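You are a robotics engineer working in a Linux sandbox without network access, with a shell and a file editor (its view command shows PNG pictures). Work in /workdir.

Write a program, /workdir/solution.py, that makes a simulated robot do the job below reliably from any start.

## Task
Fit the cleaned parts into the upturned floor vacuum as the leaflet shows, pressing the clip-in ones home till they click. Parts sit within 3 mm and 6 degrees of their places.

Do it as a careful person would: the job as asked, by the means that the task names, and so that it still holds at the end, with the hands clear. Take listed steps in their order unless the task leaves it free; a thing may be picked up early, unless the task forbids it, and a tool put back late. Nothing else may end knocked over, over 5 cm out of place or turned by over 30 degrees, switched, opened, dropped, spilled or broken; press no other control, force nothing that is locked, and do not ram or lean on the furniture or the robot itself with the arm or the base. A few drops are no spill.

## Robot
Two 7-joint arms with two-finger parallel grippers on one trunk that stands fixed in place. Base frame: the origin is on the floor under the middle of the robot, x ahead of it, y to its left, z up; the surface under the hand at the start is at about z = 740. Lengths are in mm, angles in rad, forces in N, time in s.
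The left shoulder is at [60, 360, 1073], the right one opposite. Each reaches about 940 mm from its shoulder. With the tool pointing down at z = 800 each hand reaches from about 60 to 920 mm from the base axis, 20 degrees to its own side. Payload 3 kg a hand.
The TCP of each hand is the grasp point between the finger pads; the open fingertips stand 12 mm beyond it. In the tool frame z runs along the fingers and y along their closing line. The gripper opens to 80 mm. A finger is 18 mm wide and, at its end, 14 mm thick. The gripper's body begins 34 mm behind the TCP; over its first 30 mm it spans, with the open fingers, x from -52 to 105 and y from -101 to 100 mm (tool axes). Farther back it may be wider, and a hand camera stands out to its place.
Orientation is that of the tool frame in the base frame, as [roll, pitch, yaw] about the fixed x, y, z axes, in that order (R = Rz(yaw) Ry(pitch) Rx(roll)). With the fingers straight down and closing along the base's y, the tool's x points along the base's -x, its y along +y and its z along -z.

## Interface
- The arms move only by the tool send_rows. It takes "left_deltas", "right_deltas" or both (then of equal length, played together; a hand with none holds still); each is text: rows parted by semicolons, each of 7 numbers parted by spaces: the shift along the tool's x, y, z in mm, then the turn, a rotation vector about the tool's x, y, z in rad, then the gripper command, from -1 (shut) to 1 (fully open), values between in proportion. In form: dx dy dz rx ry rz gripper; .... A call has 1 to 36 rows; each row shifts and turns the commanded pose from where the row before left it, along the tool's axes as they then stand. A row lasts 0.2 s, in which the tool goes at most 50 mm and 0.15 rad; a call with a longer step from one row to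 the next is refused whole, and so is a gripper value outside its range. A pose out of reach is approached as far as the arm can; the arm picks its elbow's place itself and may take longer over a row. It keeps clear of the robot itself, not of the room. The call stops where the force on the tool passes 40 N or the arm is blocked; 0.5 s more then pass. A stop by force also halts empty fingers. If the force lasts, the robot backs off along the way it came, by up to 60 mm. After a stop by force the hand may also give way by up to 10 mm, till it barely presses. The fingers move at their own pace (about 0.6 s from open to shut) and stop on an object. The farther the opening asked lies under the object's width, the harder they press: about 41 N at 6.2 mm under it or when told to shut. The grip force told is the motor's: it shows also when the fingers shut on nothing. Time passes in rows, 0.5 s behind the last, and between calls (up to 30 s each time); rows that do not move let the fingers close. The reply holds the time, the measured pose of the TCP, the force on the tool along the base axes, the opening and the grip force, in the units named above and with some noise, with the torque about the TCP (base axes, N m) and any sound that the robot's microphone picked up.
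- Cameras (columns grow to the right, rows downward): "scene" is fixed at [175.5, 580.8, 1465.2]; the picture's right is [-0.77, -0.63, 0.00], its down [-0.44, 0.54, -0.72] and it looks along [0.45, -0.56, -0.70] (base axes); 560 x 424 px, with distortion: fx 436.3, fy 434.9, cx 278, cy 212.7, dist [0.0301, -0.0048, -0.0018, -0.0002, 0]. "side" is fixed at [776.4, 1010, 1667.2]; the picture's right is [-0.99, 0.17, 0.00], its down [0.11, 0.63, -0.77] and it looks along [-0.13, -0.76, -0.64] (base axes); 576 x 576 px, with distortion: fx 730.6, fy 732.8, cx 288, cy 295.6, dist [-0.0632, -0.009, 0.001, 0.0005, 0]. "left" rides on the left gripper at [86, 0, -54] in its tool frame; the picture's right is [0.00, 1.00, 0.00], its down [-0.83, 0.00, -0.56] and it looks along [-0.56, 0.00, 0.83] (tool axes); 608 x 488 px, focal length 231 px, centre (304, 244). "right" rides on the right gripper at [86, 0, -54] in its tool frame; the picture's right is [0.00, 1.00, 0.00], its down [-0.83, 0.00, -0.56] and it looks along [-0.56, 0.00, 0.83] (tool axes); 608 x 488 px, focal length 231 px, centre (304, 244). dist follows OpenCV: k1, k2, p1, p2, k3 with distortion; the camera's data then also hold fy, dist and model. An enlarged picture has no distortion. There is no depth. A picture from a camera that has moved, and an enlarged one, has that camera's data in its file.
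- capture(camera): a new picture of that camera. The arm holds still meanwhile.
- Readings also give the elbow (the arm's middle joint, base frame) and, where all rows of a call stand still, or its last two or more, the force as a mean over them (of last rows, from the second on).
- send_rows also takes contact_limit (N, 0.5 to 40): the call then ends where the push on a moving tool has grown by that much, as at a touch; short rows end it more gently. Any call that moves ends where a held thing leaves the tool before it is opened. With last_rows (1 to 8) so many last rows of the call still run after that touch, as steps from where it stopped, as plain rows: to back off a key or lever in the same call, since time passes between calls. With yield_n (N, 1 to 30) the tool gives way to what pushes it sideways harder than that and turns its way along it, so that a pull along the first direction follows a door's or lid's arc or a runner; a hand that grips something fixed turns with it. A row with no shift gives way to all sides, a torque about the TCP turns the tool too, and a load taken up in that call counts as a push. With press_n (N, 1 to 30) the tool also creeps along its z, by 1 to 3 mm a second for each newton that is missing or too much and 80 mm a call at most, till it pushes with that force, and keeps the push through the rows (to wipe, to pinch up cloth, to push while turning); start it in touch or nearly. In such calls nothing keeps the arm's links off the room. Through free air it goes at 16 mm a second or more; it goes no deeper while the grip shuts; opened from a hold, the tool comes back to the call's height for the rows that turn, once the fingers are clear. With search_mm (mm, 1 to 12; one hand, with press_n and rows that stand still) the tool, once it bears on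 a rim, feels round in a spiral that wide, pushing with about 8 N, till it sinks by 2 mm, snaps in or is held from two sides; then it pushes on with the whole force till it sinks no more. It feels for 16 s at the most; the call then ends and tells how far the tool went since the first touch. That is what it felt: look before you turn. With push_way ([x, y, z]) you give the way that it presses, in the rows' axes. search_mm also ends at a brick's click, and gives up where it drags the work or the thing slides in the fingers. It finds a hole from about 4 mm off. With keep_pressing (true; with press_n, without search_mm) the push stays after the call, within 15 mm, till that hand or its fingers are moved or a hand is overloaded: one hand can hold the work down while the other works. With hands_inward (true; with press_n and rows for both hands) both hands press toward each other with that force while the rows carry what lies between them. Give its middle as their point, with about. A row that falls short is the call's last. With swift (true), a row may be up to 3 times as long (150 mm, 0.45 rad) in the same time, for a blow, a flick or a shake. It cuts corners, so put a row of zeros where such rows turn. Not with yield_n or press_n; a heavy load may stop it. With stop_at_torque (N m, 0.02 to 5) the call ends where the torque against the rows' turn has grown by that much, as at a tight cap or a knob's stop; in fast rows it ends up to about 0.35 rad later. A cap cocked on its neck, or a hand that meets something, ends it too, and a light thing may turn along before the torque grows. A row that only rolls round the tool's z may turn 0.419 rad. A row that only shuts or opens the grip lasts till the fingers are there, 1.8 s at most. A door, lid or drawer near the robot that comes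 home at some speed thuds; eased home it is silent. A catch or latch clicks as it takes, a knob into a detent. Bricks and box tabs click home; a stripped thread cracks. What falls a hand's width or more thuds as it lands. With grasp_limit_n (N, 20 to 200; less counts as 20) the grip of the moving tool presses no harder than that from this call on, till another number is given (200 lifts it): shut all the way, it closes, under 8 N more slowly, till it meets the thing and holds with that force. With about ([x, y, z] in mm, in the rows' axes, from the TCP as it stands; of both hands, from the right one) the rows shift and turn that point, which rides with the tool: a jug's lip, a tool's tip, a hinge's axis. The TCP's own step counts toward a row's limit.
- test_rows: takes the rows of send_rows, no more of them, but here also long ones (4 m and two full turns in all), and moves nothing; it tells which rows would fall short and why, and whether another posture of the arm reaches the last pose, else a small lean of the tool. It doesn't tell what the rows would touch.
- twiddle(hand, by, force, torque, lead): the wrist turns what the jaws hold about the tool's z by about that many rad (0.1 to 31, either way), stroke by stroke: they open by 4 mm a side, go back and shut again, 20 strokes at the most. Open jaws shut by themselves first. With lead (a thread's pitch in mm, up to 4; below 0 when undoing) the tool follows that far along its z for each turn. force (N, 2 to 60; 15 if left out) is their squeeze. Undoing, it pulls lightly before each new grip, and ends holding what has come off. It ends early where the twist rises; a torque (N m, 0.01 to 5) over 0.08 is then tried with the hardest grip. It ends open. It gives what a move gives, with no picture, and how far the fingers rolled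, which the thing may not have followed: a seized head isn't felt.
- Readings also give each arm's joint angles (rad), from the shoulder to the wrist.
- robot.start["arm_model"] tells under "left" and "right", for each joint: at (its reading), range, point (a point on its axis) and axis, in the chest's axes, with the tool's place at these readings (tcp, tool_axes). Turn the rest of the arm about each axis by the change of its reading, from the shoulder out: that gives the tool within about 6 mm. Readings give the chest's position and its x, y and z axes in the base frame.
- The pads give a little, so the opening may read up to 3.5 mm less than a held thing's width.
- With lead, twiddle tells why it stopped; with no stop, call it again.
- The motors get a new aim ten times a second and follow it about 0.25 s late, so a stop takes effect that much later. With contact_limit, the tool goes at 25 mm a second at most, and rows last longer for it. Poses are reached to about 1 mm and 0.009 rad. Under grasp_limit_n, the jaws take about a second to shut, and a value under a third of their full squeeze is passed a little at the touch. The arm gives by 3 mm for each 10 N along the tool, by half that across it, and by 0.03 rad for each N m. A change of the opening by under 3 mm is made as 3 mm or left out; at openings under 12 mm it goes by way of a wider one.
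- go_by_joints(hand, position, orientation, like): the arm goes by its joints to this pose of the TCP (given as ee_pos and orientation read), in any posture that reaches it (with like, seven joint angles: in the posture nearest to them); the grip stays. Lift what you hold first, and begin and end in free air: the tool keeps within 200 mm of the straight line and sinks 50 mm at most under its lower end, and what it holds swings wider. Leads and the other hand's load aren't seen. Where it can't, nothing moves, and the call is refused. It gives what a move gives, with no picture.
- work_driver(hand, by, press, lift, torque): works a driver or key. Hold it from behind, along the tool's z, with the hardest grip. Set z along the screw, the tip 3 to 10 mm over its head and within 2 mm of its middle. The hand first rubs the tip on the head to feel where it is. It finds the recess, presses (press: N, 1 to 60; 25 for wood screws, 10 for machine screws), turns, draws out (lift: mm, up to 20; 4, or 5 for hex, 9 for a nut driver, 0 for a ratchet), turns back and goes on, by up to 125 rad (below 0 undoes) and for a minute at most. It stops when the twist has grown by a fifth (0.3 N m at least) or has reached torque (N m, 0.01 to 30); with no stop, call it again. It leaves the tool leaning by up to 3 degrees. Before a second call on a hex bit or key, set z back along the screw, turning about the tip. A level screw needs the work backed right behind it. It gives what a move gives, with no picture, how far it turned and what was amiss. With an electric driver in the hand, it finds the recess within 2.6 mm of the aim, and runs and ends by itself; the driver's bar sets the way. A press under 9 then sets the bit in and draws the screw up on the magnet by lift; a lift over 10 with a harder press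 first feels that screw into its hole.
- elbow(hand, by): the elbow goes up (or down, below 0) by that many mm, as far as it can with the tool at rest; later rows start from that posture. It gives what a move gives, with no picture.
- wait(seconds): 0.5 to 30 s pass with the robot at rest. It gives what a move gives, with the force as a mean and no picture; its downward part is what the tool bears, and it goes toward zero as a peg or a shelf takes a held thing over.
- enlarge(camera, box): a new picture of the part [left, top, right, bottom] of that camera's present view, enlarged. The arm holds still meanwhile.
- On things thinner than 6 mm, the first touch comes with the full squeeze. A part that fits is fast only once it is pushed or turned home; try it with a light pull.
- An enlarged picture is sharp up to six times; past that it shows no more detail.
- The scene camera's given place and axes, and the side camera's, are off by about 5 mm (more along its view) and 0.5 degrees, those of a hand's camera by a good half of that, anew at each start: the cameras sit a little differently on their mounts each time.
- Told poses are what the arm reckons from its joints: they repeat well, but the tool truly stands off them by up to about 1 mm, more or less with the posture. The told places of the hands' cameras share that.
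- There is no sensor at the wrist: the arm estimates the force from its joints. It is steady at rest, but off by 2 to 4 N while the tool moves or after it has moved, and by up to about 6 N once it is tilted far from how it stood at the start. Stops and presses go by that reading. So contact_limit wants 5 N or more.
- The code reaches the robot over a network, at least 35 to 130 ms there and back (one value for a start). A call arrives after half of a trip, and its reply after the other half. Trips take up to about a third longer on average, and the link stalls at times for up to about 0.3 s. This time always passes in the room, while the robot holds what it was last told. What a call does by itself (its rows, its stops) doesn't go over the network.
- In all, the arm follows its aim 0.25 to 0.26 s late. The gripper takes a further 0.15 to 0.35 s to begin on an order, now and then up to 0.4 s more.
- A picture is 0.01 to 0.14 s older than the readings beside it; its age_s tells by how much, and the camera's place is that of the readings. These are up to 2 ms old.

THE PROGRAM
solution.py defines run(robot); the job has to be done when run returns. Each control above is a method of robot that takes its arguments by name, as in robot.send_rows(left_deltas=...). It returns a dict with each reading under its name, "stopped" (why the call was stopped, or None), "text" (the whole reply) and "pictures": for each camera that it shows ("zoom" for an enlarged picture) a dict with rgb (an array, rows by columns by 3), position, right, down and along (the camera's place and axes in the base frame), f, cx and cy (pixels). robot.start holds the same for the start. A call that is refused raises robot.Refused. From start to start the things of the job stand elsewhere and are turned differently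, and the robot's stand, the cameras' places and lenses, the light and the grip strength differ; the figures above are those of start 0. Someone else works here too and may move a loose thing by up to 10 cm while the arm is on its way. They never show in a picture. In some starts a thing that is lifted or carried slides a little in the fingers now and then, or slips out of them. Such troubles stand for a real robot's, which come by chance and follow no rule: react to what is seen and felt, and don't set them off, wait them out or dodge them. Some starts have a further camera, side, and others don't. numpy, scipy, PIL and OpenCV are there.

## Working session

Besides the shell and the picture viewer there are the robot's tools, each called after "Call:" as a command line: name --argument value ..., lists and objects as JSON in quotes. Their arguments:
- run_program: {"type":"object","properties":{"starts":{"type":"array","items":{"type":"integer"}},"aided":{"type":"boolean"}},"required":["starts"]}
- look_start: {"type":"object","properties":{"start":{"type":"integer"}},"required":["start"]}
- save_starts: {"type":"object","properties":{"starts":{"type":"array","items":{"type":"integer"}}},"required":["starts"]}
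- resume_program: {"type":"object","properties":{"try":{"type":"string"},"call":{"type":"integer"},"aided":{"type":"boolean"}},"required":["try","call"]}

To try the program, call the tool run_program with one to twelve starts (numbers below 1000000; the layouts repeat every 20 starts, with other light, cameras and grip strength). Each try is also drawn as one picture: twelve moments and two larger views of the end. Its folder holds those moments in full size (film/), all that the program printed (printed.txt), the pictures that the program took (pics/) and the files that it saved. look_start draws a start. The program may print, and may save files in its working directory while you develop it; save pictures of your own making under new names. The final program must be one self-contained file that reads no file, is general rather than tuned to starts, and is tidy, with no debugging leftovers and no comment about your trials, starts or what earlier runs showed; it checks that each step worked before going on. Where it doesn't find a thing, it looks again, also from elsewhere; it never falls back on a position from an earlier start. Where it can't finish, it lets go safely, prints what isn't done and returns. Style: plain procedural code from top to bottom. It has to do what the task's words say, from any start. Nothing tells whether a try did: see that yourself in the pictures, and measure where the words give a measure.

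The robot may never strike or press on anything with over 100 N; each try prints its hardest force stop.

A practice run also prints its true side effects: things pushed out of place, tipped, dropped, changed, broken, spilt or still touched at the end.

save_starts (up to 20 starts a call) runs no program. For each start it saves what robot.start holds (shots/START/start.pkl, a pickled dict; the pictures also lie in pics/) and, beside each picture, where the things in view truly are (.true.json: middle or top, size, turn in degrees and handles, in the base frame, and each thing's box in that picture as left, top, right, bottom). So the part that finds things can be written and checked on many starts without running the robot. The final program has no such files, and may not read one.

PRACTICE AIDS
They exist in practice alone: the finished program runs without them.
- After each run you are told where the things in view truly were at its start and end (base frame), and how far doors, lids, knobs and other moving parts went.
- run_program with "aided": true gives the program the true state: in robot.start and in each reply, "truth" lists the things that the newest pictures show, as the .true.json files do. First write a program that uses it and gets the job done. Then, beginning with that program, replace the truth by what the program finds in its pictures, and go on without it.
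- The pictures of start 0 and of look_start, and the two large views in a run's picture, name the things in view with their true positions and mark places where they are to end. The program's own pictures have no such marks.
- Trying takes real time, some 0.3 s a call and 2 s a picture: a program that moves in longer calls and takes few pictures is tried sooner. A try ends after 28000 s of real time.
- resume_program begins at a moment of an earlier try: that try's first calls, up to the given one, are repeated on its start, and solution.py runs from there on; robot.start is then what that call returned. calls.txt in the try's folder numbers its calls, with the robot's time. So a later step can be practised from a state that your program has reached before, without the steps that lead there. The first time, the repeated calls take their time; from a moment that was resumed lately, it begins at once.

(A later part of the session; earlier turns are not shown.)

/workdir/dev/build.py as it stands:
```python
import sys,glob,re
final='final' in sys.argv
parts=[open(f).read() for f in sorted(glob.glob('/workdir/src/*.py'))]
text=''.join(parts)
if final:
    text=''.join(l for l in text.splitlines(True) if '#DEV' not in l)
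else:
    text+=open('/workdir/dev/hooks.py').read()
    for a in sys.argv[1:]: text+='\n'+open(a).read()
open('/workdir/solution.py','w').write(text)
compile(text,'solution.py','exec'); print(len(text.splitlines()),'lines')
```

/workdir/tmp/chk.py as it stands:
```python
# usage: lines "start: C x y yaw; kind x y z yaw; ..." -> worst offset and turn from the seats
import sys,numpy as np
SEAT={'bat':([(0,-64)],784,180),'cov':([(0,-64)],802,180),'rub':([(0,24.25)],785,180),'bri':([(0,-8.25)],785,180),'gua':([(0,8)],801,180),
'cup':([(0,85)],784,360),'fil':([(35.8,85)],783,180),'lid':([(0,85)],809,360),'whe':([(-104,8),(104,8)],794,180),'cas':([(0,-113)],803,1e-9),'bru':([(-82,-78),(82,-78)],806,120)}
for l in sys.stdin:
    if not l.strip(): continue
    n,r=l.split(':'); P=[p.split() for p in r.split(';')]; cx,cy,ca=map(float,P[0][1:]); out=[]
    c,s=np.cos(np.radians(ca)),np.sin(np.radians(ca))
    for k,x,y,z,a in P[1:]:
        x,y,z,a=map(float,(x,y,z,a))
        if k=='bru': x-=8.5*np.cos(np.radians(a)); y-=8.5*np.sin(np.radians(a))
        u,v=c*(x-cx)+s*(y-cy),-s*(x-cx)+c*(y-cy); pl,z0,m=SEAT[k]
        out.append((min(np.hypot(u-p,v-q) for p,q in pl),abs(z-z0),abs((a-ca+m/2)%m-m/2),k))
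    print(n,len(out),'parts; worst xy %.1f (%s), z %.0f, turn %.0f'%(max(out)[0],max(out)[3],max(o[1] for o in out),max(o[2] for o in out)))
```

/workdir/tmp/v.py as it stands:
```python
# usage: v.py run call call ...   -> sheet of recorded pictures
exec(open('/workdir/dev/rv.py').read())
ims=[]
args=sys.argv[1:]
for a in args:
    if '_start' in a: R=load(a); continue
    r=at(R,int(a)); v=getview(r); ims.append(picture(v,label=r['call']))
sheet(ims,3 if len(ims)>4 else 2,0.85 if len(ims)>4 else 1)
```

Call:
run_program --starts '[209,210,211,213,215,216,218]'

```text
start 209: the program ran to its end; ended at 1173 s after 777 calls; force stops 1, the hardest at 40 N; side effects: none; picture: runs/041_start209/film.png
truly, at the start (base frame, mm): floor vacuum chassis middle [502.0, 87.0, 773.0], turned -87.0 degrees; bristle roller middle [355.0, 443.0, 754.0], turned -27.0 degrees; rubber roller middle [299.0, 150.0, 754.0], turned 81.0 degrees; battery pack middle [618.0, -102.0, 750.0], turned -172.0 degrees; dust cup middle [374.0, -135.0, 762.0], turned -90.0 degrees; pleated filter middle [299.0, -231.0, 757.0], turned -18.0 degrees; brush guard middle [506.0, 345.0, 746.0], turned -83.0 degrees; wheel unit middle [689.0, 420.0, 755.0], turned -10.0 degrees; wheel unit middle [621.0, 297.0, 755.0], turned 149.0 degrees; battery cover middle [543.0, -260.0, 747.0], turned -83.0 degrees; ball caster middle [538.0, -138.0, 752.0], turned 106.0 degrees; corner brush middle [279.0, -56.0, 748.0], turned -151.0 degrees; corner brush middle [732.0, -206.0, 748.0], turned -162.0 degrees; dust cup lid middle [454.0, -140.0, 746.0], turned -90.0 degrees; leaflet middle [793.0, 93.0, 873.0], turned -91.0 degrees; red label bottle middle [529.0, -400.0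, 800.0], turned -90.0 degrees
truly, at the end (base frame, mm): floor vacuum chassis middle [532.0, 78.0, 773.0], turned -87.0 degrees; bristle roller middle [524.0, 77.0, 785.0], turned -87.0 degrees; rubber roller middle [556.0, 80.0, 785.0], turned 93.0 degrees; battery pack middle [468.0, 75.0, 784.0], turned 93.0 degrees; dust cup middle [617.0, 83.0, 784.0], turned -87.0 degrees; pleated filter middle [619.0, 47.0, 783.0], turned 93.0 degrees; brush guard middle [540.0, 78.0, 801.0], turned -87.0 degrees; wheel unit middle [534.0, 182.0, 794.0], turned -87.0 degrees; wheel unit middle [545.0, -26.0, 794.0], turned -87.0 degrees; battery cover middle [468.0, 74.0, 802.0], turned 93.0 degrees; ball caster middle [419.0, 71.0, 803.0], turned -142.0 degrees; corner brush middle [451.0, -5.0, 806.0], turned 153.0 degrees; corner brush middle [442.0, 159.0, 806.0], turned 152.0 degrees; dust cup lid middle [617.0, 83.0, 809.0], turned -87.0 degrees
All parts are fitted.

start 210: the program ran to its end; ended at 1043 s after 678 calls; force stops 0; side effects: none; picture: runs/041_start210/film.png
truly, at the start (base frame, mm): floor vacuum chassis middle [489.0, -10.0, 773.0], turned -90.0 degrees; bristle roller middle [338.0, 341.0, 754.0], turned -37.0 degrees; rubber roller middle [444.0, 238.0, 754.0], turned -95.0 degrees; battery pack middle [661.0, -89.0, 750.0], turned 84.0 degrees; dust cup middle [364.0, -235.0, 762.0], turned -71.0 degrees; pleated filter middle [307.0, -118.0, 757.0], turned 130.0 degrees; brush guard middle [538.0, 261.0, 746.0], turned -83.0 degrees; wheel unit middle [681.0, 357.0, 755.0], turned 110.0 degrees; wheel unit middle [649.0, 228.0, 755.0], turned -173.0 degrees; battery cover middle [567.0, -301.0, 747.0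], turned -93.0 degrees; ball caster middle [342.0, -389.0, 752.0], turned 33.0 degrees; corner brush middle [571.0, -200.0, 748.0], turned 5.0 degrees; corner brush middle [658.0, -316.0, 748.0], turned -106.0 degrees; dust cup lid middle [455.0, -234.0, 746.0], turned -87.0 degrees; red label bottle middle [529.0, -500.0, 800.0], turned -90.0 degrees; leaflet middle [793.0, -10.0, 873.0], turned -90.0 degrees
truly, at the end (base frame, mm): floor vacuum chassis middle [489.0, -10.0, 773.0], turned -90.0 degrees; bristle roller middle [480.0, -9.0, 785.0], turned -90.0 degrees; rubber roller middle [513.0, -10.0, 785.0], turned -90.0 degrees; battery pack middle [425.0, -9.0, 784.0], turned -90.0 degrees; dust cup middle [573.0, -10.0, 784.0], turned -90.0 degrees; pleated filter middle [573.0, -47.0, 783.0], turned -90.0 degrees; brush guard middle [497.0, -10.0, 801.0], turned -90.0 degrees; wheel unit middle [497.0, -114.0, 794.0], turned -90.0 degrees; wheel unit middle [497.0, 94.0, 794.0], turned 90.0 degrees; battery cover middle [425.0, -10.0, 802.0], turned -90.0 degrees; ball caster middle [376.0, -10.0, 803.0], turned 89.0 degrees; corner brush middle [418.0, -88.0, 806.0], turned 30.0 degrees; corner brush middle [411.0, 64.0, 806.0], turned -90.0 degrees; dust cup lid middle [573.0, -10.0, 809.0], turned -90.0 degrees; green label bottle middle [444.0, -580.0, 800.0], turned -90.0 degrees; trigger head middle [427.0, -495.0, 772.0], turned 0.0 degrees
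All parts are fitted.

start 211: the program ran to its end; ended at 1012 s after 677 calls; force stops 0; side effects: none; picture: runs/041_start211/film.png
truly, at the start (base frame, mm): floor vacuum chassis middle [477.0, 59.0, 773.0], turned 89.0 degrees; bristle roller middle [313.0, 331.0, 754.0], turned 75.0 degrees; rubber roller middle [287.0, 107.0, 754.0], turned 88.0 degrees; battery pack middle [286.0, -178.0, 750.0], turned 60.0 degrees; dust cup middle [370.0, -203.0, 762.0], turned -93.0 degrees; pleated filter middle [346.0, -327.0, 757.0], turned -121.0 degrees; brush guard middle [520.0, 343.0, 746.0], turned -84.0 degrees; wheel unit middle [408.0, 374.0, 755.0], turned 23.0 degrees; wheel unit middle [661.0, 355.0, 755.0], turned -153.0 degrees; battery cover middle [549.0, -285.0, 747.0], turned -110.0 degrees; ball caster middle [681.0, -342.0, 752.0], turned 2.0 degrees; corner brush middle [609.0, -164.0, 748.0], turned -62.0 degrees; corner brush middle [687.0, -274.0, 748.0], turned -3.0 degrees; dust cup lid middle [499.0, -153.0, 746.0], turned -91.0 degrees; red label bottle middle [529.0, -450.0, 800.0], turned -90.0 degrees; trigger head middle [427.0, -445.0, 772.0], turned 0.0 degrees
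truly, at the end (base frame, mm): floor vacuum chassis middle [477.0, 59.0, 773.0], turned 89.0 degrees; bristle roller middle [486.0, 59.0, 785.0], turned 89.0 degrees; rubber roller middle [454.0, 60.0, 785.0], turned 89.0 degrees; battery pack middle [541.0, 57.0, 784.0], turned 89.0 degrees; dust cup middle [393.0, 60.0, 784.0], turned 89.0 degrees; pleated filter middle [393.0, 94.0, 783.0], turned 89.0 degrees; brush guard middle [469.0, 59.0, 801.0], turned -91.0 degrees; wheel unit middle [471.0, 163.0, 794.0], turned 89.0 degrees; wheel unit middle [467.0, -45.0, 794.0], turned 89.0 degrees; battery cover middle [541.0, 58.0, 802.0], turned -91.0 degrees; ball caster middle [590.0, 57.0, 803.0], turned -65.0 degrees; corner brush middle [554.0, -16.0, 806.0], turned 89.0 degrees; corner brush middle [557.0, 148.0, 806.0], turned 89.0 degrees; dust cup lid middle [393.0, 60.0, 809.0], turned 89.0 degrees; green label bottle middle [444.0, -530.0, 800.0], turned -90.0 degrees
All parts are fitted.

start 213: the program ran to its end; ended at 961 s after 644 calls; force stops 1, the hardest at 40 N; side effects: none; picture: runs/041_start213/film.png
truly, at the start (base frame, mm): floor vacuum chassis middle [539.0, 90.0, 773.0], turned -90.0 degrees; bristle roller middle [366.0, 241.0, 754.0], turned -89.0 degrees; rubber roller middle [463.0, 401.0, 754.0], turned -92.0 degrees; battery pack middle [787.0, -245.0, 750.0], turned 14.0 degrees; dust cup middle [416.0, -124.0, 762.0], turned -75.0 degrees; pleated filter middle [392.0, -260.0, 757.0], turned -34.0 degrees; brush guard middle [580.0, 420.0, 746.0], turned -93.0 degrees; wheel unit middle [384.0, 379.0, 755.0], turned -71.0 degrees; wheel unit middle [599.0, 264.0, 755.0], turned -61.0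 degrees; battery cover middle [597.0, -145.0, 747.0], turned -95.0 degrees; ball caster middle [335.0, -165.0, 752.0], turned 20.0 degrees; corner brush middle [681.0, -154.0, 748.0], turned -167.0 degrees; corner brush middle [632.0, -277.0, 748.0], turned 36.0 degrees; dust cup lid middle [507.0, -149.0, 746.0], turned -85.0 degrees; red label bottle middle [579.0, -400.0, 800.0], turned -90.0 degrees; trigger head middle [477.0, -395.0, 772.0], turned 0.0 degrees
truly, at the end (base frame, mm): floor vacuum chassis middle [539.0, 90.0, 773.0], turned -90.0 degrees; bristle roller middle [531.0, 91.0, 785.0], turned -90.0 degrees; rubber roller middle [564.0, 90.0, 785.0], turned 90.0 degrees; battery pack middle [475.0, 90.0, 784.0], turned -90.0 degrees; dust cup middle [625.0, 90.0, 784.0], turned -90.0 degrees; pleated filter middle [624.0, 53.0, 783.0], turned 90.0 degrees; brush guard middle [547.0, 90.0, 801.0], turned -90.0 degrees; wheel unit middle [547.0, -14.0, 794.0], turned -90.0 degrees; wheel unit middle [547.0, 194.0, 794.0], turned 90.0 degrees; battery cover middle [475.0, 90.0, 802.0], turned -90.0 degrees; ball caster middle [426.0, 90.0, 803.0], turned -151.0 degrees; corner brush middle [454.0, 177.0, 806.0], turned 150.0 degrees; corner brush middle [468.0, 13.0, 806.0], turned 30.0 degrees; dust cup lid middle [625.0, 90.0, 809.0], turned -90.0 degrees
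All parts are fitted.

start 215: the program ran to its end; ended at 1081 s after 710 calls; force stops 0; side effects: none; picture: runs/041_start215/film.png
truly, at the start (base frame, mm): floor vacuum chassis middle [477.0, -51.0, 773.0], turned -91.0 degrees; bristle roller middle [294.0, 26.0, 754.0], turned -83.0 degrees; rubber roller middle [441.0, 244.0, 754.0], turned -95.0 degrees; battery pack middle [521.0, -282.0, 750.0], turned -86.0 degrees; dust cup middle [347.0, -434.0, 762.0], turned -105.0 degrees; pleated filter middle [344.0, -259.0, 757.0], turned -68.0 degrees; brush guard middle [550.0, 246.0, 746.0], turned -77.0 degrees; wheel unit middle [656.0, 125.0, 755.0], turned 0.0 degrees; wheel unit middle [348.0, 172.0, 755.0], turned 53.0 degrees; battery cover middle [517.0, -403.0, 747.0], turned -98.0 degrees; ball caster middle [299.0, -183.0, 752.0], turned 56.0 degrees; corner brush middle [620.0, -251.0, 748.0], turned -65.0 degrees; corner brush middle [766.0, -367.0, 748.0], turned -17.0 degrees; dust cup lid middle [428.0, -276.0, 746.0], turned -95.0 degrees; caster stand middle [449.0, -405.0, 749.0], turned -90.0 degrees; trigger head middle [427.0, -545.0, 772.0], turned 0.0 degrees
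truly, at the end (base frame, mm): floor vacuum chassis middle [477.0, -51.0, 773.0], turned -91.0 degrees; bristle roller middle [469.0, -50.0, 785.0], turned -90.0 degrees; rubber roller middle [501.0, -50.0, 785.0], turned -91.0 degrees; battery pack middle [414.0, -49.0, 784.0], turned -91.0 degrees; dust cup middle [562.0, -51.0, 784.0], turned -90.0 degrees; pleated filter middle [561.0, -87.0, 783.0], turned 90.0 degrees; brush guard middle [485.0, -51.0, 801.0], turned -91.0 degrees; wheel unit middle [484.0, -155.0, 794.0], turned -91.0 degrees; wheel unit middle [486.0, 53.0, 794.0], turned -91.0 degrees; battery cover middle [413.0, -50.0, 802.0], turned -90.0 degrees; ball caster middle [364.0, -50.0, 803.0], turned -36.0 degrees; corner brush middle [405.0, -128.0, 806.0], turned 29.0 degrees; corner brush middle [407.0, 36.0, 806.0], turned 29.0 degrees; dust cup lid middle [562.0, -51.0, 809.0], turned -90.0 degrees; green label bottle middle [444.0, -630.0, 800.0], turned -90.0 degrees; trigger head middle [427.0, -545.0, 772.0], turned 0.0 degrees
All parts are fitted.

start 216: the program ran to its end; ended at 1929 s after 1140 calls; force stops 1, the hardest at 40 N; side effects: none; picture: runs/041_start216/film.png
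truly, at the start (base frame, mm): floor vacuum chassis middle [535.0, 63.0, 773.0], turned -8.0 degrees; bristle roller middle [442.0, 309.0, 754.0], turned 89.0 degrees; rubber roller middle [532.0, 314.0, 754.0], turned -77.0 degrees; battery pack middle [682.0, -168.0, 750.0], turned -158.0 degrees; dust cup middle [469.0, -176.0, 762.0], turned -90.0 degrees; pleated filter middle [400.0, -294.0, 757.0], turned 90.0 degrees; brush guard middle [632.0, 336.0, 746.0], turned -91.0 degrees; wheel unit middle [713.0, 321.0, 770.0], turned -8.0 degrees; wheel unit middle [878.0, 299.0, 755.0], turned -43.0 degrees; battery cover middle [611.0, -314.0, 747.0], turned 89.0 degrees; ball caster middle [718.0, -263.0, 752.0], turned -165.0 degrees; corner brush middle [379.0, -213.0, 748.0], turned 112.0 degrees; corner brush middle [794.0, -346.0, 748.0], turned -25.0 degrees; dust cup lid middle [594.0, -169.0, 746.0], turned -83.0 degrees; red label bottle middle [629.0, -450.0, 800.0], turned -90.0 degrees; trigger head middle [527.0, -445.0, 772.0], turned 0.0 degrees
truly, at the end (base frame, mm): floor vacuum chassis middle [535.0, 63.0, 773.0], turned -8.0 degrees; bristle roller middle [535.0, 55.0, 785.0], turned 172.0 degrees; rubber roller middle [539.0, 87.0, 785.0], turned -8.0 degrees; battery pack middle [526.0, 0.0, 784.0], turned 172.0 degrees; dust cup middle [547.0, 147.0, 784.0], turned -8.0 degrees; pleated filter middle [582.0, 141.0, 783.0], turned 172.0 degrees; brush guard middle [536.0, 71.0, 801.0], turned 172.0 degrees; wheel unit middle [713.0, 321.0, 770.0], turned -8.0 degrees; wheel unit middle [878.0, 299.0, 755.0], turned -43.0 degrees; battery cover middle [527.0, 0.0, 802.0], turned 173.0 degrees; ball caster middle [718.0, -263.0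, 752.0], turned -165.0 degrees; corner brush middle [379.0, -213.0, 748.0], turned 112.0 degrees; corner brush middle [794.0, -346.0, 748.0], turned -25.0 degrees; dust cup lid middle [553.0, 149.0, 812.0], turned -10.0 degrees
Not fitted: lid, wheel, wheel, caster, brush, brush

start 218: the program ran to its end; ended at 1382 s after 882 calls; force stops 0; side effects: none; picture: runs/041_start218/film.png
truly, at the start (base frame, mm): floor vacuum chassis middle [589.0, 140.0, 773.0], turned -90.0 degrees; bristle roller middle [407.0, 374.0, 754.0], turned -94.0 degrees; rubber roller middle [494.0, 391.0, 754.0], turned -103.0 degrees; battery pack middle [627.0, -274.0, 751.0], turned 131.0 degrees; dust cup middle [408.0, -38.0, 762.0], turned -88.0 degrees; pleated filter middle [528.0, -138.0, 757.0], turned -27.0 degrees; brush guard middle [623.0, 385.0, 746.0], turned -95.0 degrees; wheel unit middle [737.0, 457.0, 755.0], turned 103.0 degrees; wheel unit middle [760.0, 156.0, 755.0], turned -2.0 degrees; battery cover middle [630.0, -167.0, 747.0], turned 5.0 degrees; ball caster middle [479.0, -44.0, 752.0], turned -175.0 degrees; corner brush middle [715.0, -73.0, 748.0], turned -79.0 degrees; corner brush middle [861.0, -170.0, 748.0], turned 138.0 degrees; dust cup lid middle [447.0, -218.0, 746.0], turned 97.0 degrees; caster stand middle [549.0, -205.0, 749.0], turned -90.0 degrees; trigger head middle [527.0, -345.0, 772.0], turned 0.0 degrees
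truly, at the end (base frame, mm): floor vacuum chassis middle [589.0, 140.0, 773.0], turned -90.0 degrees; bristle roller middle [581.0, 140.0, 785.0], turned -90.0 degrees; rubber roller middle [614.0, 140.0, 785.0], turned 90.0 degrees; battery pack middle [525.0, 140.0, 784.0], turned 90.0 degrees; dust cup middle [675.0, 140.0, 784.0], turned -90.0 degrees; pleated filter middle [675.0, 105.0, 783.0], turned 90.0 degrees; brush guard middle [597.0, 140.0, 801.0], turned -90.0 degrees; wheel unit middle [597.0, 36.0, 794.0], turned 90.0 degrees; wheel unit middle [597.0, 244.0, 794.0], turned 90.0 degrees; battery cover middle [525.0, 140.0, 802.0], turned -90.0 degrees; ball caster middle [476.0, 140.0, 803.0], turned 105.0 degrees; corner brush middle [511.0, 50.0, 806.0], turned -90.0 degrees; corner brush middle [511.0, 214.0, 806.0], turned -91.0 degrees; dust cup lid middle [675.0, 140.0, 809.0], turned -90.0 degrees
All parts are fitted.
```

```bash
cd /workdir
python3 tmp/chk.py <<'EOF'
209: C 532 78 -87; bri 524 77 785 -87; rub 556 80 785 93; bat 468 75 784 93; cup 617 83 784 -87; fil 619 47 783 93; gua 540 78 801 -87; whe 534 182 794 -87; whe 545 -26 794 -87; cov 468 74 802 93; cas 419 71 803 -142; bru 451 -5 806 153; bru 442 159 806 152; lid 617 83 809 -87
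210: C 489 -10 -90; bri 480 -9 785 -90; rub 513 -10 785 -90; bat 425 -9 784 -90; cup 573 -10 784 -90; fil 573 -47 783 -90; gua 497 -10 801 -90; whe 497 -114 794 -90; whe 497 94 794 90; cov 425 -10 802 -90; cas 376 -10 803 89; bru 418 -88 806 30; bru 411 64 806 -90; lid 573 -10 809 -90
211: C 477 59 89; bri 486 59 785 89; rub 454 60 785 89; bat 541 57 784 89; cup 393 60 784 89; fil 393 94 783 89; gua 469 59 801 -91; whe 471 163 794 89; whe 467 -45 794 89; cov 541 58 802 -91; cas 590 57 803 -65; bru 554 -16 806 89; bru 557 148 806 89; lid 393 60 809 89
213: C 539 90 -90; bri 531 91 785 -90; rub 564 90 785 90; bat 475 90 784 -90; cup 625 90 784 -90; fil 624 53 783 90; gua 547 90 801 -90; whe 547 -14 794 -90; whe 547 194 794 90; cov 475 90 802 -90; cas 426 90 803 -151; bru 454 177 806 150; bru 468 13 806 30; lid 625 90 809 -90
215: C 477 -51 -91; bri 469 -50 785 -90; rub 501 -50 785 -91; bat 414 -49 784 -91; cup 562 -51 784 -90; fil 561 -87 783 90; gua 485 -51 801 -91; whe 484 -155 794 -91; whe 486 53 794 -91; cov 413 -50 802 -90; cas 364 -50 803 -36; bru 405 -128 806 29; bru 407 36 806 29; lid 562 -51 809 -90
218: C 589 140 -90; bri 581 140 785 -90; rub 614 140 785 90; bat 525 140 784 90; cup 675 140 784 -90; fil 675 105 783 90; gua 597 140 801 -90; whe 597 36 794 90; whe 597 244 794 90; cov 525 140 802 -90; cas 476 140 803 105; bru 511 50 806 -90; bru 511 214 806 -91; lid 675 140 809 -90
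EOF
python3 dev/build.py
```

```text
209 13 parts; worst xy 1.1 (cas), z 0, turn 1
210 13 parts; worst xy 1.6 (fil), z 0, turn 0
211 13 parts; worst xy 2.3 (fil), z 0, turn 0
213 13 parts; worst xy 1.2 (fil), z 0, turn 0
215 13 parts; worst xy 1.5 (lid), z 0, turn 1
218 13 parts; worst xy 1.3 (fil), z 0, turn 1
2002 lines
```

View /workdir/runs/041_start216/film.png

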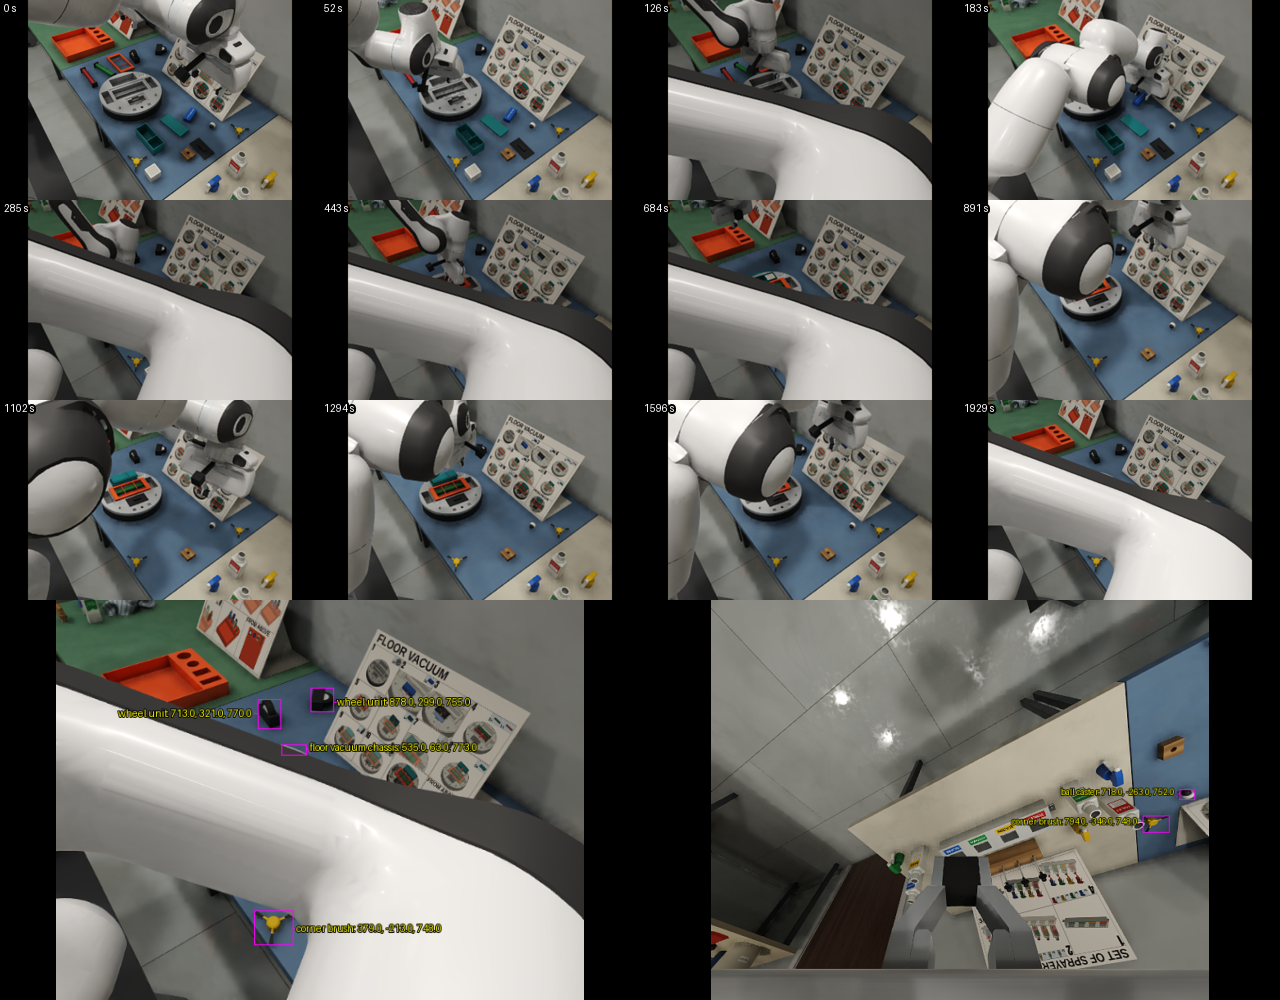

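Call:
run_program --starts '[216,209]'

```text
start 216: the program ran to its end; ended at 1278 s after 778 calls; force stops 0; side effects: none; picture: runs/042_start216/film.png
truly, at the start (base frame, mm): floor vacuum chassis middle [535.0, 63.0, 773.0], turned -8.0 degrees; bristle roller middle [442.0, 309.0, 754.0], turned 89.0 degrees; rubber roller middle [532.0, 314.0, 754.0], turned -77.0 degrees; battery pack middle [682.0, -168.0, 750.0], turned -158.0 degrees; dust cup middle [469.0, -176.0, 762.0], turned -90.0 degrees; pleated filter middle [400.0, -294.0, 757.0], turned 90.0 degrees; brush guard middle [632.0, 336.0, 746.0], turned -91.0 degrees; wheel unit middle [713.0, 321.0, 770.0], turned -8.0 degrees; wheel unit middle [878.0, 299.0, 755.0], turned -43.0 degrees; battery cover middle [611.0, -314.0, 747.0], turned 89.0 degrees; ball caster middle [718.0, -263.0, 752.0], turned -165.0 degrees; corner brush middle [379.0, -213.0, 748.0], turned 112.0 degrees; corner brush middle [794.0, -346.0, 748.0], turned -25.0 degrees; dust cup lid middle [594.0, -169.0, 746.0], turned -83.0 degrees; red label bottle middle [629.0, -450.0, 800.0], turned -90.0 degrees; trigger head middle [527.0, -445.0, 772.0], turned 0.0 degrees
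truly, at the end (base frame, mm): floor vacuum chassis middle [534.0, 59.0, 773.0], turned -7.0 degrees; bristle roller middle [533.0, 51.0, 785.0], turned 173.0 degrees; rubber roller middle [537.0, 84.0, 785.0], turned -7.0 degrees; battery pack middle [526.0, -3.0, 784.0], turned -7.0 degrees; dust cup middle [544.0, 143.0, 784.0], turned -7.0 degrees; pleated filter middle [579.0, 138.0, 783.0], turned 173.0 degrees; brush guard middle [535.0, 67.0, 801.0], turned 173.0 degrees; wheel unit middle [638.0, 54.0, 794.0], turned -7.0 degrees; wheel unit middle [432.0, 80.0, 794.0], turned -7.0 degrees; battery cover middle [526.0, -4.0, 802.0], turned -7.0 degrees; ball caster middle [803.0, -292.0, 752.0], turned -104.0 degrees; corner brush middle [379.0, -213.0, 748.0], turned 112.0 degrees; corner brush middle [794.0, -346.0, 748.0], turned -25.0 degrees; dust cup lid middle [544.0, 143.0, 809.0], turned -7.0 degrees
Not fitted: caster, brush, brush
calls 778 t 1278 real 1043 MB 752 surveys 4 {'=====': 15, 'LOST': 1, 'pick failed': 1, 'felt': 1, 'SLID': 2, 'NO PLAN': 4, 'again': 6, 'thud': 1}

start 209: the program ran to its end; ended at 1124 s after 746 calls; force stops 0; side effects: none; picture: runs/042_start209/film.png
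truly, at the start (base frame, mm): floor vacuum chassis middle [502.0, 87.0, 773.0], turned -87.0 degrees; bristle roller middle [355.0, 443.0, 754.0], turned -27.0 degrees; rubber roller middle [299.0, 150.0, 754.0], turned 81.0 degrees; battery pack middle [618.0, -102.0, 750.0], turned -172.0 degrees; dust cup middle [374.0, -135.0, 762.0], turned -90.0 degrees; pleated filter middle [299.0, -231.0, 757.0], turned -18.0 degrees; brush guard middle [506.0, 345.0, 746.0], turned -83.0 degrees; wheel unit middle [689.0, 420.0, 755.0], turned -10.0 degrees; wheel unit middle [621.0, 297.0, 755.0], turned 149.0 degrees; battery cover middle [543.0, -260.0, 747.0], turned -83.0 degrees; ball caster middle [538.0, -138.0, 752.0], turned 106.0 degrees; corner brush middle [279.0, -56.0, 748.0], turned -151.0 degrees; corner brush middle [732.0, -206.0, 748.0], turned -162.0 degrees; dust cup lid middle [454.0, -140.0, 746.0], turned -90.0 degrees; leaflet middle [793.0, 93.0, 873.0], turned -91.0 degrees; red label bottle middle [529.0, -400.0, 800.0], turned -90.0 degrees
truly, at the end (base frame, mm): floor vacuum chassis middle [503.0, 86.0, 773.0], turned -87.0 degrees; bristle roller middle [495.0, 85.0, 785.0], turned -87.0 degrees; rubber roller middle [527.0, 88.0, 785.0], turned 93.0 degrees; battery pack middle [439.0, 83.0, 784.0], turned 93.0 degrees; dust cup middle [588.0, 91.0, 784.0], turned -87.0 degrees; pleated filter middle [590.0, 55.0, 783.0], turned 94.0 degrees; brush guard middle [511.0, 87.0, 801.0], turned -87.0 degrees; wheel unit middle [505.0, 191.0, 794.0], turned 93.0 degrees; wheel unit middle [516.0, -17.0, 794.0], turned -87.0 degrees; battery cover middle [439.0, 83.0, 802.0], turned 93.0 degrees; ball caster middle [390.0, 80.0, 803.0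], turned 164.0 degrees; corner brush middle [422.0, 4.0, 806.0], turned 153.0 degrees; corner brush middle [413.0, 168.0, 806.0], turned 149.0 degrees; dust cup lid middle [588.0, 91.0, 809.0], turned -87.0 degrees; green label bottle middle [444.0, -480.0, 800.0], turned -90.0 degrees
All parts are fitted.
calls 746 t 1124 real 901 MB 478 surveys 1 {'=====': 20, 'LOST': 2, 'felt': 1, 'SLID': 3, 'again': 2}
```

```bash
cd /workdir; grep -v -E "test_rows|ELBOW|by: 200|'by': 200" runs/042_start216/log.txt | tail -42 | cut -c1-200; echo; grep -E "lid" runs/042_start216/log.txt | cut -c1-160; echo; grep -E "brush|spin|askew" runs/042_start209/log.txt | tail -22 | cut -c1-160
```

```text
[516 t776] down wheel short 6.19 [0.2,0,5.8] enough 9.19
[524 t788] pressed wheel [0.3,-0.3,2.3] [-3.1, 1.3, 10.3] 0
[524 t788] pressed wheel [0.3,-0.3,2.3] [-3.1, 1.3, 10.3] 0
[527 t792]     {'press_n': 30, 'push_way': [-0.007641012482542429, 0.007736822256667094, 0.9999408765070114]}  {'heard': 'snap'} p [431.4,79.9,836.1] F [-11.9,8.1,29.4] gap 0.0
[527 t792] pressed wheel [-0.3,0.4,1.0] [-11.9, 8.1, 29.4] 1
[533 t820] ===== caster right [-5,0,21.4,-127.3,0,127.3] [650.9,-265.3,752.0] False 11.17  
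[537 t828] last look caster [-0.2,-1.6,0.0] 3.6 0.61
[544 t837] gripped caster 22.4 [0.3,-0.1,-0.1,0.3,0.3,-0.2] pushed [0.7,0.0] 0.93
[549 t846] held caster still [0,0,0,0] 0.97 slid [-0.2,0,0.1,-0.2] 0.97  gap 22.4
[550 t851] laid caster [0,-0.5,0.2]
[554 t853] ===== caster right [-5.5,0,26,0,-57,0.0] [519.8,-54.5,784.5] True 0.61  
[561 t866] last look caster [-1.2,-3.2,0.0] 0.25 0.52
[568 t875] gripped caster 22.4 [0.2,0.1,0.1,0.1,-0.2,0.4] pushed [-0.2,0.1] 0.66
[571 t880]     {} stopped in row 10 (right hand): the held thing left the tool {'heard': 'thud'} p [648.3,-246.3,878.0] F [0.2,1.1,-1.0] gap 0.0
[573 t883] LOST caster [642.1,-246,871.4]
[585 t899] near caster [642.1,-246,780.0]
[585 t899] again caster 4 [(0.15, False), (0.14, True), (0.14, True)] at [778, -209, 752] tilt 90
[601 t931] near caster [778.3,-208.9,780.0]
[601 t931] again caster 4 [(0.65, False), (0.09, False), (0.08, False)] at [803, -293, 752] tilt 90
[601 t931] NO PLAN caster
[641 t998] chassis found 0.83 [(np.float32(-0.229), 0.66), (np.float32(-0.082), 0.4)]
[641 t998] leaflet 772.64 -252.21 163.8 -1.0
[659 t1029] near caster [803.9,-292.4,780.0]
[659 t1029] again caster 4 [(0.66, False), (0.54, True), (0.53, True)] at [803, -293, 752] tilt 90
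[659 t1029] leaflet 772.64 -252.21 163.8 -1.0
[659 t1029] survey [534.2,58.4,797.9,0,0,-7.2] brush:0.49@382,-222 brush:0.25@787,-343 caster:0.66@820,-297  []
[659 t1029] NO PLAN caster
[697 t1097] chassis found 0.85 [(np.float32(-0.233), 0.65), (np.float32(-0.093), 0.4)]
[697 t1097] leaflet 773.02 -254.21 163.83 -1.0
[716 t1134] near caster [803.8,-293.2,780.0]
[716 t1134] again caster 4 [(0.66, False), (0.53, True), (0.5, True)] at [803, -293, 752] tilt 90
[716 t1134] leaflet 773.02 -254.21 163.83 -1.0
[716 t1134] survey [534.2,58.2,798,0,0,-7.2] brush:0.60@382,-222 brush:0.34@787,-344 caster:0.66@820,-297  []
[716 t1134] NO PLAN caster
[755 t1206] chassis found 0.84 [(np.float32(-0.234), 0.66), (np.float32(-0.087), 0.43)]
[755 t1206] leaflet 772.33 -261.11 154.91 -0.5
[775 t1241] near caster [804,-292.9,780.0]
[775 t1241] again caster 4 [(0.68, False), (0.53, True), (0.39, True)] at [804, -293, 752] tilt 90
[775 t1241] leaflet 772.33 -261.11 154.91 -0.5
[775 t1241] survey [534.2,58.4,797.7,0,0,-7.2] brush:0.54@382,-222 brush:0.36@788,-343 caster:0.68@821,-297  []
[775 t1241] NO PLAN caster
[778 t1278] real seconds 1042.8

[71 t96] survey [535.4,61.9,798,0,0,-7.7] lid:0.89@595,-170 filter:0.82@401,-295 wheel:0.81@714,320 cover:0.81@611,-315 battery:0.81@682,-169 wheel:0.79@857,319
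[92 t160] held battery still [0,0.1,-0.1,0.0] 1.0 slid [0,0.1,0.1,-0.8] 1.0  gap 29.4
[125 t201] held cover still [0,0,0,0.0] 0.97 slid [-0.1,0,0.1,0] 0.98  gap 11.0
[161 t253] held rubber roller still [0,0,0,0] 0.94 slid [0,0,0,0.1] 0.94  gap 24.3
[205 t317] held bristle roller still [0,0,0,0.0] 0.36 slid [-0.2,0,3.3,12.1] 0.31  gap 24.1
[247 t378] held guard still [0,-0.1,0.1,-0.1] 0.93 slid [0,-0.2,0.3,0.0] 0.95  gap 8.9
[284 t428] held cup still [0,0.1,0,0.0] 0.99 slid [0.1,0.1,-0.1,-0.1] 0.99  gap 2.5
[314 t475] held filter still [0,0,0,0.0] 1.0 slid [0,0,-0.2,0.1] 0.98  gap 38.2
[329 t494] ===== lid left [0,0,17.8,0,0,180.0] [546.7,145.3,801.9] True 0.88  
[333 t499] last look lid [-0.7,0.2,0] 0.14 1.0
[340 t508] gripped lid 49.0 [0,-0.1,-0.5,0.1,-0.1,-0.1] pushed [-0.2,0.1] 0.97
[344 t516] held lid still [0,0,0,0] 0.02 slid [0.1,0,5.8,-0.4] 1.0 SLID gap 48.8
[349 t521] down lid short 0.0 [0.9,-0.3,4.5] enough 3.0
[350 t538] felt lid [-2.2,-2.9,4.1]
[354 t546] held lid still [-0.1,0,0,0.1] 0.38 slid [-0.6,-0.1,-0.3,2.1] 0.86 SLID gap 48.8
[361 t553] down lid short 0.0 [-0.2,0.3,1.9] enough 3.0
[369 t564] pressed lid [1.7,-0.1,2.1] [-2.9, 0.4, 10.6] 0
[369 t564] pressed lid [1.7,-0.1,2.1] [-2.9, 0.4, 10.6] 0
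[372 t568] pressed lid [0.4,-0.3,0.9] [-7.0, 5.7, 30.0] 1
[390 t591] held wheel still [0,0,0,0] 0.67 slid [0.1,0,0,-0.2] 0.68  gap 18.1
[465 t701] held wheel still [0,0,0,0.0] 0.82 slid [0,0,0,-0.1] 0.82  gap 76.0
[492 t741] held wheel still [0,0,0,0.0] 0.71 slid [-0.1,0,0.3,-0.1] 0.79  gap 76.0
[512 t771] held wheel still [0,0,0,0] 0.79 slid [1.2,0,-0.7,1.0] 0.74  gap 18.1
[549 t846] held caster still [0,0,0,0] 0.97 slid [-0.2,0,0.1,-0.2] 0.97  gap 22.4

[70 t93] survey [502.6,87.3,798.7,0.1,0,-86.9] battery:0.84@618,-101 cover:0.83@543,-260 wheel:0.80@659,427 wheel:0.78@647,282 lid:0.71@454,-139 bristle roller:
[677 t1029] ===== brush right [6.5,0,15.5,0,0,0.0] [419.4,165.3,798.7] True 0.0  
[681 t1036] last look brush [-0.3,0.2,0.0] 0.17 0.91
[688 t1045] gripped brush 22.8 [0.5,0,0,0.1,-0.2,0.2] pushed [1.1,0.0] 0.93
[692 t1053] held brush still [0,0,0,0.0] 0.36 slid [-0.4,0,0.3,5.2] 0.6 SLID gap 22.8
[692 t1053] spin -1.23 0.62
[699 t1060] down brush short 0.0 [0.5,0.7,2.4] enough 3.0
[700 t1060] held brush still [0,0,0,0.0] 0.35 slid [-0.2,0,0.2,4.0] 0.57 SLID gap 22.8
[700 t1060] spin -2.63 0.61
[700 t1060] askew 0.12
[709 t1074] pressed brush [-0.3,0.3,1.0] [-4.7, -3.9, 8.9] 1
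[709 t1074] pressed brush [-0.3,0.3,1.0] [-4.7, -3.9, 8.9] 1
[712 t1076] ===== brush right [-2.3,4.1,17.4,7.9,13.6,-59.6] [427.8,0.9,798.4] True 1.29  
[716 t1081] last look brush [-0.2,0.4,0.0] 0.04 0.81
[723 t1089] gripped brush 22.8 [0.3,0.3,0.4,0,-0.2,0] pushed [0.1,-0.2] 0.92
[727 t1095] held brush still [0,0,0,0] 0.96 slid [-0.1,0,0.1,-0.3] 0.97  gap 22.8
[727 t1095] spin -0.01 0.93
[733 t1102] down brush short 0.0 [0.6,-0.2,0.2] enough 3.0
[742 t1115] pressed brush [0.3,0.5,0.8] [-2.1, -3.4, 9.6] 1
[742 t1115] pressed brush [0.3,0.5,0.8] [-2.1, -3.4, 9.6] 1
```

```bash
cd /workdir; awk '$2>560 && $2<800' runs/041_start216/calls.txt | grep -v test_rows | awk '{printf "%s:%s:%s ", $1,$2,substr($4,1,4)}' | fold -w 200; ls runs/041_start216/pics | grep png | tr '\n' ' ' | fold -w 200 | head -8
```

```text
382:562.2:send 384:565.5:send 385:565.7:enla 387:568.0:send 388:569.8:send 389:571.4:send 390:573.0:send 391:574.1:send 392:574.2:enla 393:576.1:send 395:581.1:send 396:581.3:enla 397:581.5:capt 398:5
82.7:send 399:584.0:send 400:585.0:send 401:586.0:send 402:587.1:send 403:588.2:send 404:605.4:send 405:607.0:send 407:613.7:send 408:615.5:send 409:616.8:send 411:618.5:send 412:620.0:send 413:621.4:
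send 414:622.4:send 415:622.5:enla 417:627.2:send 418:627.3:enla 420:631.6:send 421:631.7:enla 423:636.0:send 424:636.1:enla 427:649.8:send 429:652.6:send 430:652.7:enla 432:654.9:send 433:657.0:send 
434:659.2:send 435:665.0:send 436:666.2:send 439:674.1:send 441:676.8:send 442:676.9:enla 444:679.5:send 445:679.6:enla 447:684.2:send 448:684.3:enla 450:688.6:send 451:688.7:enla 453:693.0:send 454:6
93.1:enla 457:705.2:send 459:707.4:send 460:708.6:send 461:710.3:send 462:711.4:elbo 463:712.4:send 464:712.5:enla 466:714.9:send 467:716.1:elbo 468:718.2:send 469:720.4:send 470:726.2:send 471:727.5:
send 474:729.8:send 476:734.1:send 477:734.2:enla 479:736.5:send 480:738.3:send 481:739.9:send 482:741.5:send 483:742.5:send 484:742.6:enla 485:744.5:send 487:748.4:send 488:748.5:enla 489:748.7:capt 
490:749.9:send 491:751.2:send 492:752.5:send 493:754.1:send 494:755.4:send 495:757.0:send 497:759.4:send 498:760.5:send 499:761.6:send 500:763.8:send 501:764.9:send 502:765.9:send 503:782.8:send 504:7
83.8:send 505:784.8:send 000_left.png 000_right.png 000_scene.png 000_side.png 007_left.png 011_left.png 014_left.png 018_left.png 021_left.png 025_left.png 032_right.png 035_right.png 039_right.png 042_right.png 046_right.pn
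g 049_right.png 053_zoom.png 058_zoom.png 062_zoom.png 067_zoom.png 075_zoom.png 079_zoom.png 082_zoom.png 086_zoom.png 096_zoom.png 1000_left.png 1003_left.png 1006_left.png 1009_left.png 1014_right.
png 1018_right.png 1021_right.png 1025_right.png 1028_right.png 1031_right.png 1037_zoom.png 103_zoom.png 1040_zoom.png 1043_zoom.png 1047_zoom.png 1055_zoom.png 1058_zoom.png 1061_zoom.png 1064_zoom.
png 1071_zoom.png 1074_zoom.png 1077_zoom.png 107_zoom.png 1080_zoom.png 1088_zoom.png 1091_zoom.png 1094_zoom.png 1097_zoom.png 1100_left.png 1103_left.png 1106_left.png 1109_left.png 110_zoom.png 11
12_left.png 1115_left.png 1120_right.png 1123_right.png 1127_right.png 1130_right.png 1133_right.png 1136_right.png 1143_zoom.png 1146_zoom.png 1149_zoom.png 114_zoom.png 1152_zoom.png 1160_zoom.png 1
163_zoom.png 1166_zoom.png 1169_zoom.png 1177_zoom.png 1180_zoom.png 1183_zoom.png 1186_zoom.png 1194_zoom.png 1197_zoom.png 1200_zoom.png 1203_zoom.png 121_zoom.png 128_zoom.png 133_zoom.png 134_righ
t.png 154_zoom.png 162_zoom.png 166_zoom.png 167_right.png 197_zoom.png 205_zoom.png 209_zoom.png 210_left.png 249_zoom.png 257_zoom.png 261_zoom.png 264_zoom.png 274_zoom.png 281_right.png 286_right.
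png 287_right.png 321_zoom.png 328_zoom.png 333_zoom.png 334_left.png 361_zoom.png 368_zoom.png 372_zoom.png 373_left.png 395_zoom.png 402_zoom.png 406_zoom.png 407_left.png 427_zoom.png 434_zoom.png 
```

```bash
cd /workdir; cat dev/mc.py | head -60; OMP_NUM_THREADS=1 python3 tmp/v.py 042_start216 595 598 601 578 042_start209 688 692 700 2>&1 | tail -3; cat tmp/fa.py
```

```text
# offline: can the planner recover a dropped part?  mc.py kind[,kind] N seed [wall]
__name__='mc'
exec(open('/workdir/dev/sim.py').read())
__name__='__main__'
import multiprocessing as mp
def com(kind):
    H=[ConvexHull(c) for _,c in SHAPES[kind]]; return sum(h.volume*h.points[h.vertices].mean(axis=0) for h in H)/sum(h.volume for h in H)
def settle(kind,pose,rng):
    P=np.vstack([c for _,c in SHAPES[kind]])-com(kind); R=pose[:3,:3].copy(); h=lambda R:-(P@R[2]).min()
    for step in (3,3,1,.3):
        for _ in range(80):
            C=[Rotation.from_rotvec(np.radians(step)*np.array([np.cos(a),np.sin(a),0])).as_matrix()@R for a in np.linspace(0,6.283,24,endpoint=False)+rng.uniform(0,.3)]
            b=min(C,key=h)
            if h(b)>=h(R)-1e-3: break
            R=b
    p=np.eye(4); p[:3,:3]=R; return shift(*middle_of(kind,pose)[:2],S['table'])@rested(kind,same_way_up(kind,p))
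def setup(kind,seed,wall):
    moved=wall=='moved'; wall=wall=='wall'
    rng=np.random.default_rng(seed)
    while not scene(int(rng.integers(20))): pass
    for step in STEPS:
        t=next(t for t in S['things'] if t['kind']==step[0] and 'seat' not in t)
        if step[0]==kind and (kind not in('wheel','brush') or rng.random()<.5 or sum(u['kind']==kind and 'seat' not in u for u in S['things'])==1): break
        t['seat']=inverse(S['chassis'])@free_seats(step[0])[0]
    tries=0; maps=height_maps(t); c0=middle_of(kind,t['pose'])
    while True:
        p=shift(*(c0+rng.normal(0,50,3)))
        p[:3,:3]=Rotation.random(random_state=int(rng.integers(1e9))).as_matrix() if rng.random()<.6 else (turn('z',rng.uniform(0,360))@resting_poses(kind)[-1])[:3,:3]
        p=settle(kind,p,rng) if not moved else shift(*(c0*[1,1,0]+apply(turn('z',rng.uniform(0,360) if rng.random()<.6 else rng.uniform(-50,50)),[rng.uniform(70,100),0,0])))@turn('z',rng.normal(0,10))@shift(*-c0*[1,1,0])@t['pose']
        tries+=1
        if tries>100: p=t['pose']; break
        pts=apply(p,np.vstack([c for _,c in SHAPES[kind]]+[outline_points(kind)*.8+.2*com(kind)]))
        raw=cv2.erode(maps['fingers'],disc(2))
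        if headroom(raw,pts)<-2 or headroom(-cv2.dilate(S['mat'],disc(4)).astype(float),pts*[1,1,0])<0.5: continue
        if wall:
            way=unit((S['chassis'][:3,3]-p[:3,3])*[1,1,0]) if rng.random()<.6 else apply(turn('z',rng.uniform(0,360)),[1,0,0])
            for n in range(150):
                if headroom(raw,pts+2*(n+1)*way)<-2: break
            else: continue
            p=shift(*(2*n*way))@p
            if not S['mat'][tuple(cells_of(p[:3,3]).astype(int))]: continue
        break
    t['pose']=p
    if tilt_of(kind,p)>12: t['astray']=True
    return t,rng
def one(a):
    kind,seed,wall=a; t,rng=setup(*a); p=t['pose']; t0=time.time()
    out=[f"{seed}:t{np.degrees(np.arccos(np.clip(p[2,2],-1,1))):.0f}r{np.linalg.norm((middle_of(kind,p)-S['chassis'][:3,3])[:2]):.0f}@{p[0,3]:.0f},{p[1,3]:.0f}"]
    S['things']=[u for u in S['things'] if u is t or u['kind']!=kind or 'seat' in u]
    for n in range(9):
        plan=next_move(kind)
        if plan is None: return False,' '.join(out+['NO'])
        if plan['seated']: return True,' '.join(out)
        u=plan['thing']; u.update(pose=plan['goal'],shifted=u.get('shifted',0)+1); u.pop('astray',None); S['active']=plan['hand']
        if 'tip' in plan or tilt_of(u['kind'],u['pose'])>12:
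            u['pose']=settle(u['kind'],u['pose'],rng)
            if tilt_of(u['kind'],u['pose'])>12: u['astray']=True
        out.append('~' if 'drag' in plan else 'T' if 'tip' in plan else '>' if u is t else 'o')
    return False,' '.join(out+['LOOP'])
if sys.argv[1:] and 'MCONLY' not in globals():
# replays find_again groups: fa.py RUN kind from to
exec(open('/workdir/dev/rv.py').read())
R=[r for r in load(sys.argv[1]) if int(sys.argv[3])<=r['call']<=int(sys.argv[4])]; kind=sys.argv[2]; ims=[]
print([(r['call'],int(r['f'])) for r in R])
R=[r for r in R if r['f']>240]
for i in range(0,len(R)-3,4):
    V=[getview(r) for r in R[i:i+4]]; S['truth']=[u for r in R[i:i+4] for u in r['truth'] or []][::-1]; S['truth']=list({u['name']+str(u['centre']):u for u in S['truth']}.values())
    A=np.zeros((3,3)); b=np.zeros(3)
    for v in V:
        c=camera_of(v); d=unit(c[:3,:3]@np.r_[(np.array(v['rgb'].shape[1::-1])/2-v['centre'])/v['f'],1]); P=np.eye(3)-np.outer(d,d); A+=P; b+=P@c[:3,3]
    near=np.linalg.solve(A,b); print(R[i]['call'],near.round(),end=' '); best_sighting(V,kind,near)
    ims+=[picture(v,[(kind,S['found'][0]['pose'],(0,0,255))] if S['found'] else [],r['call']) for v,r in zip(V,R[i:i+4])]
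sheet(ims,4,0.55)
```

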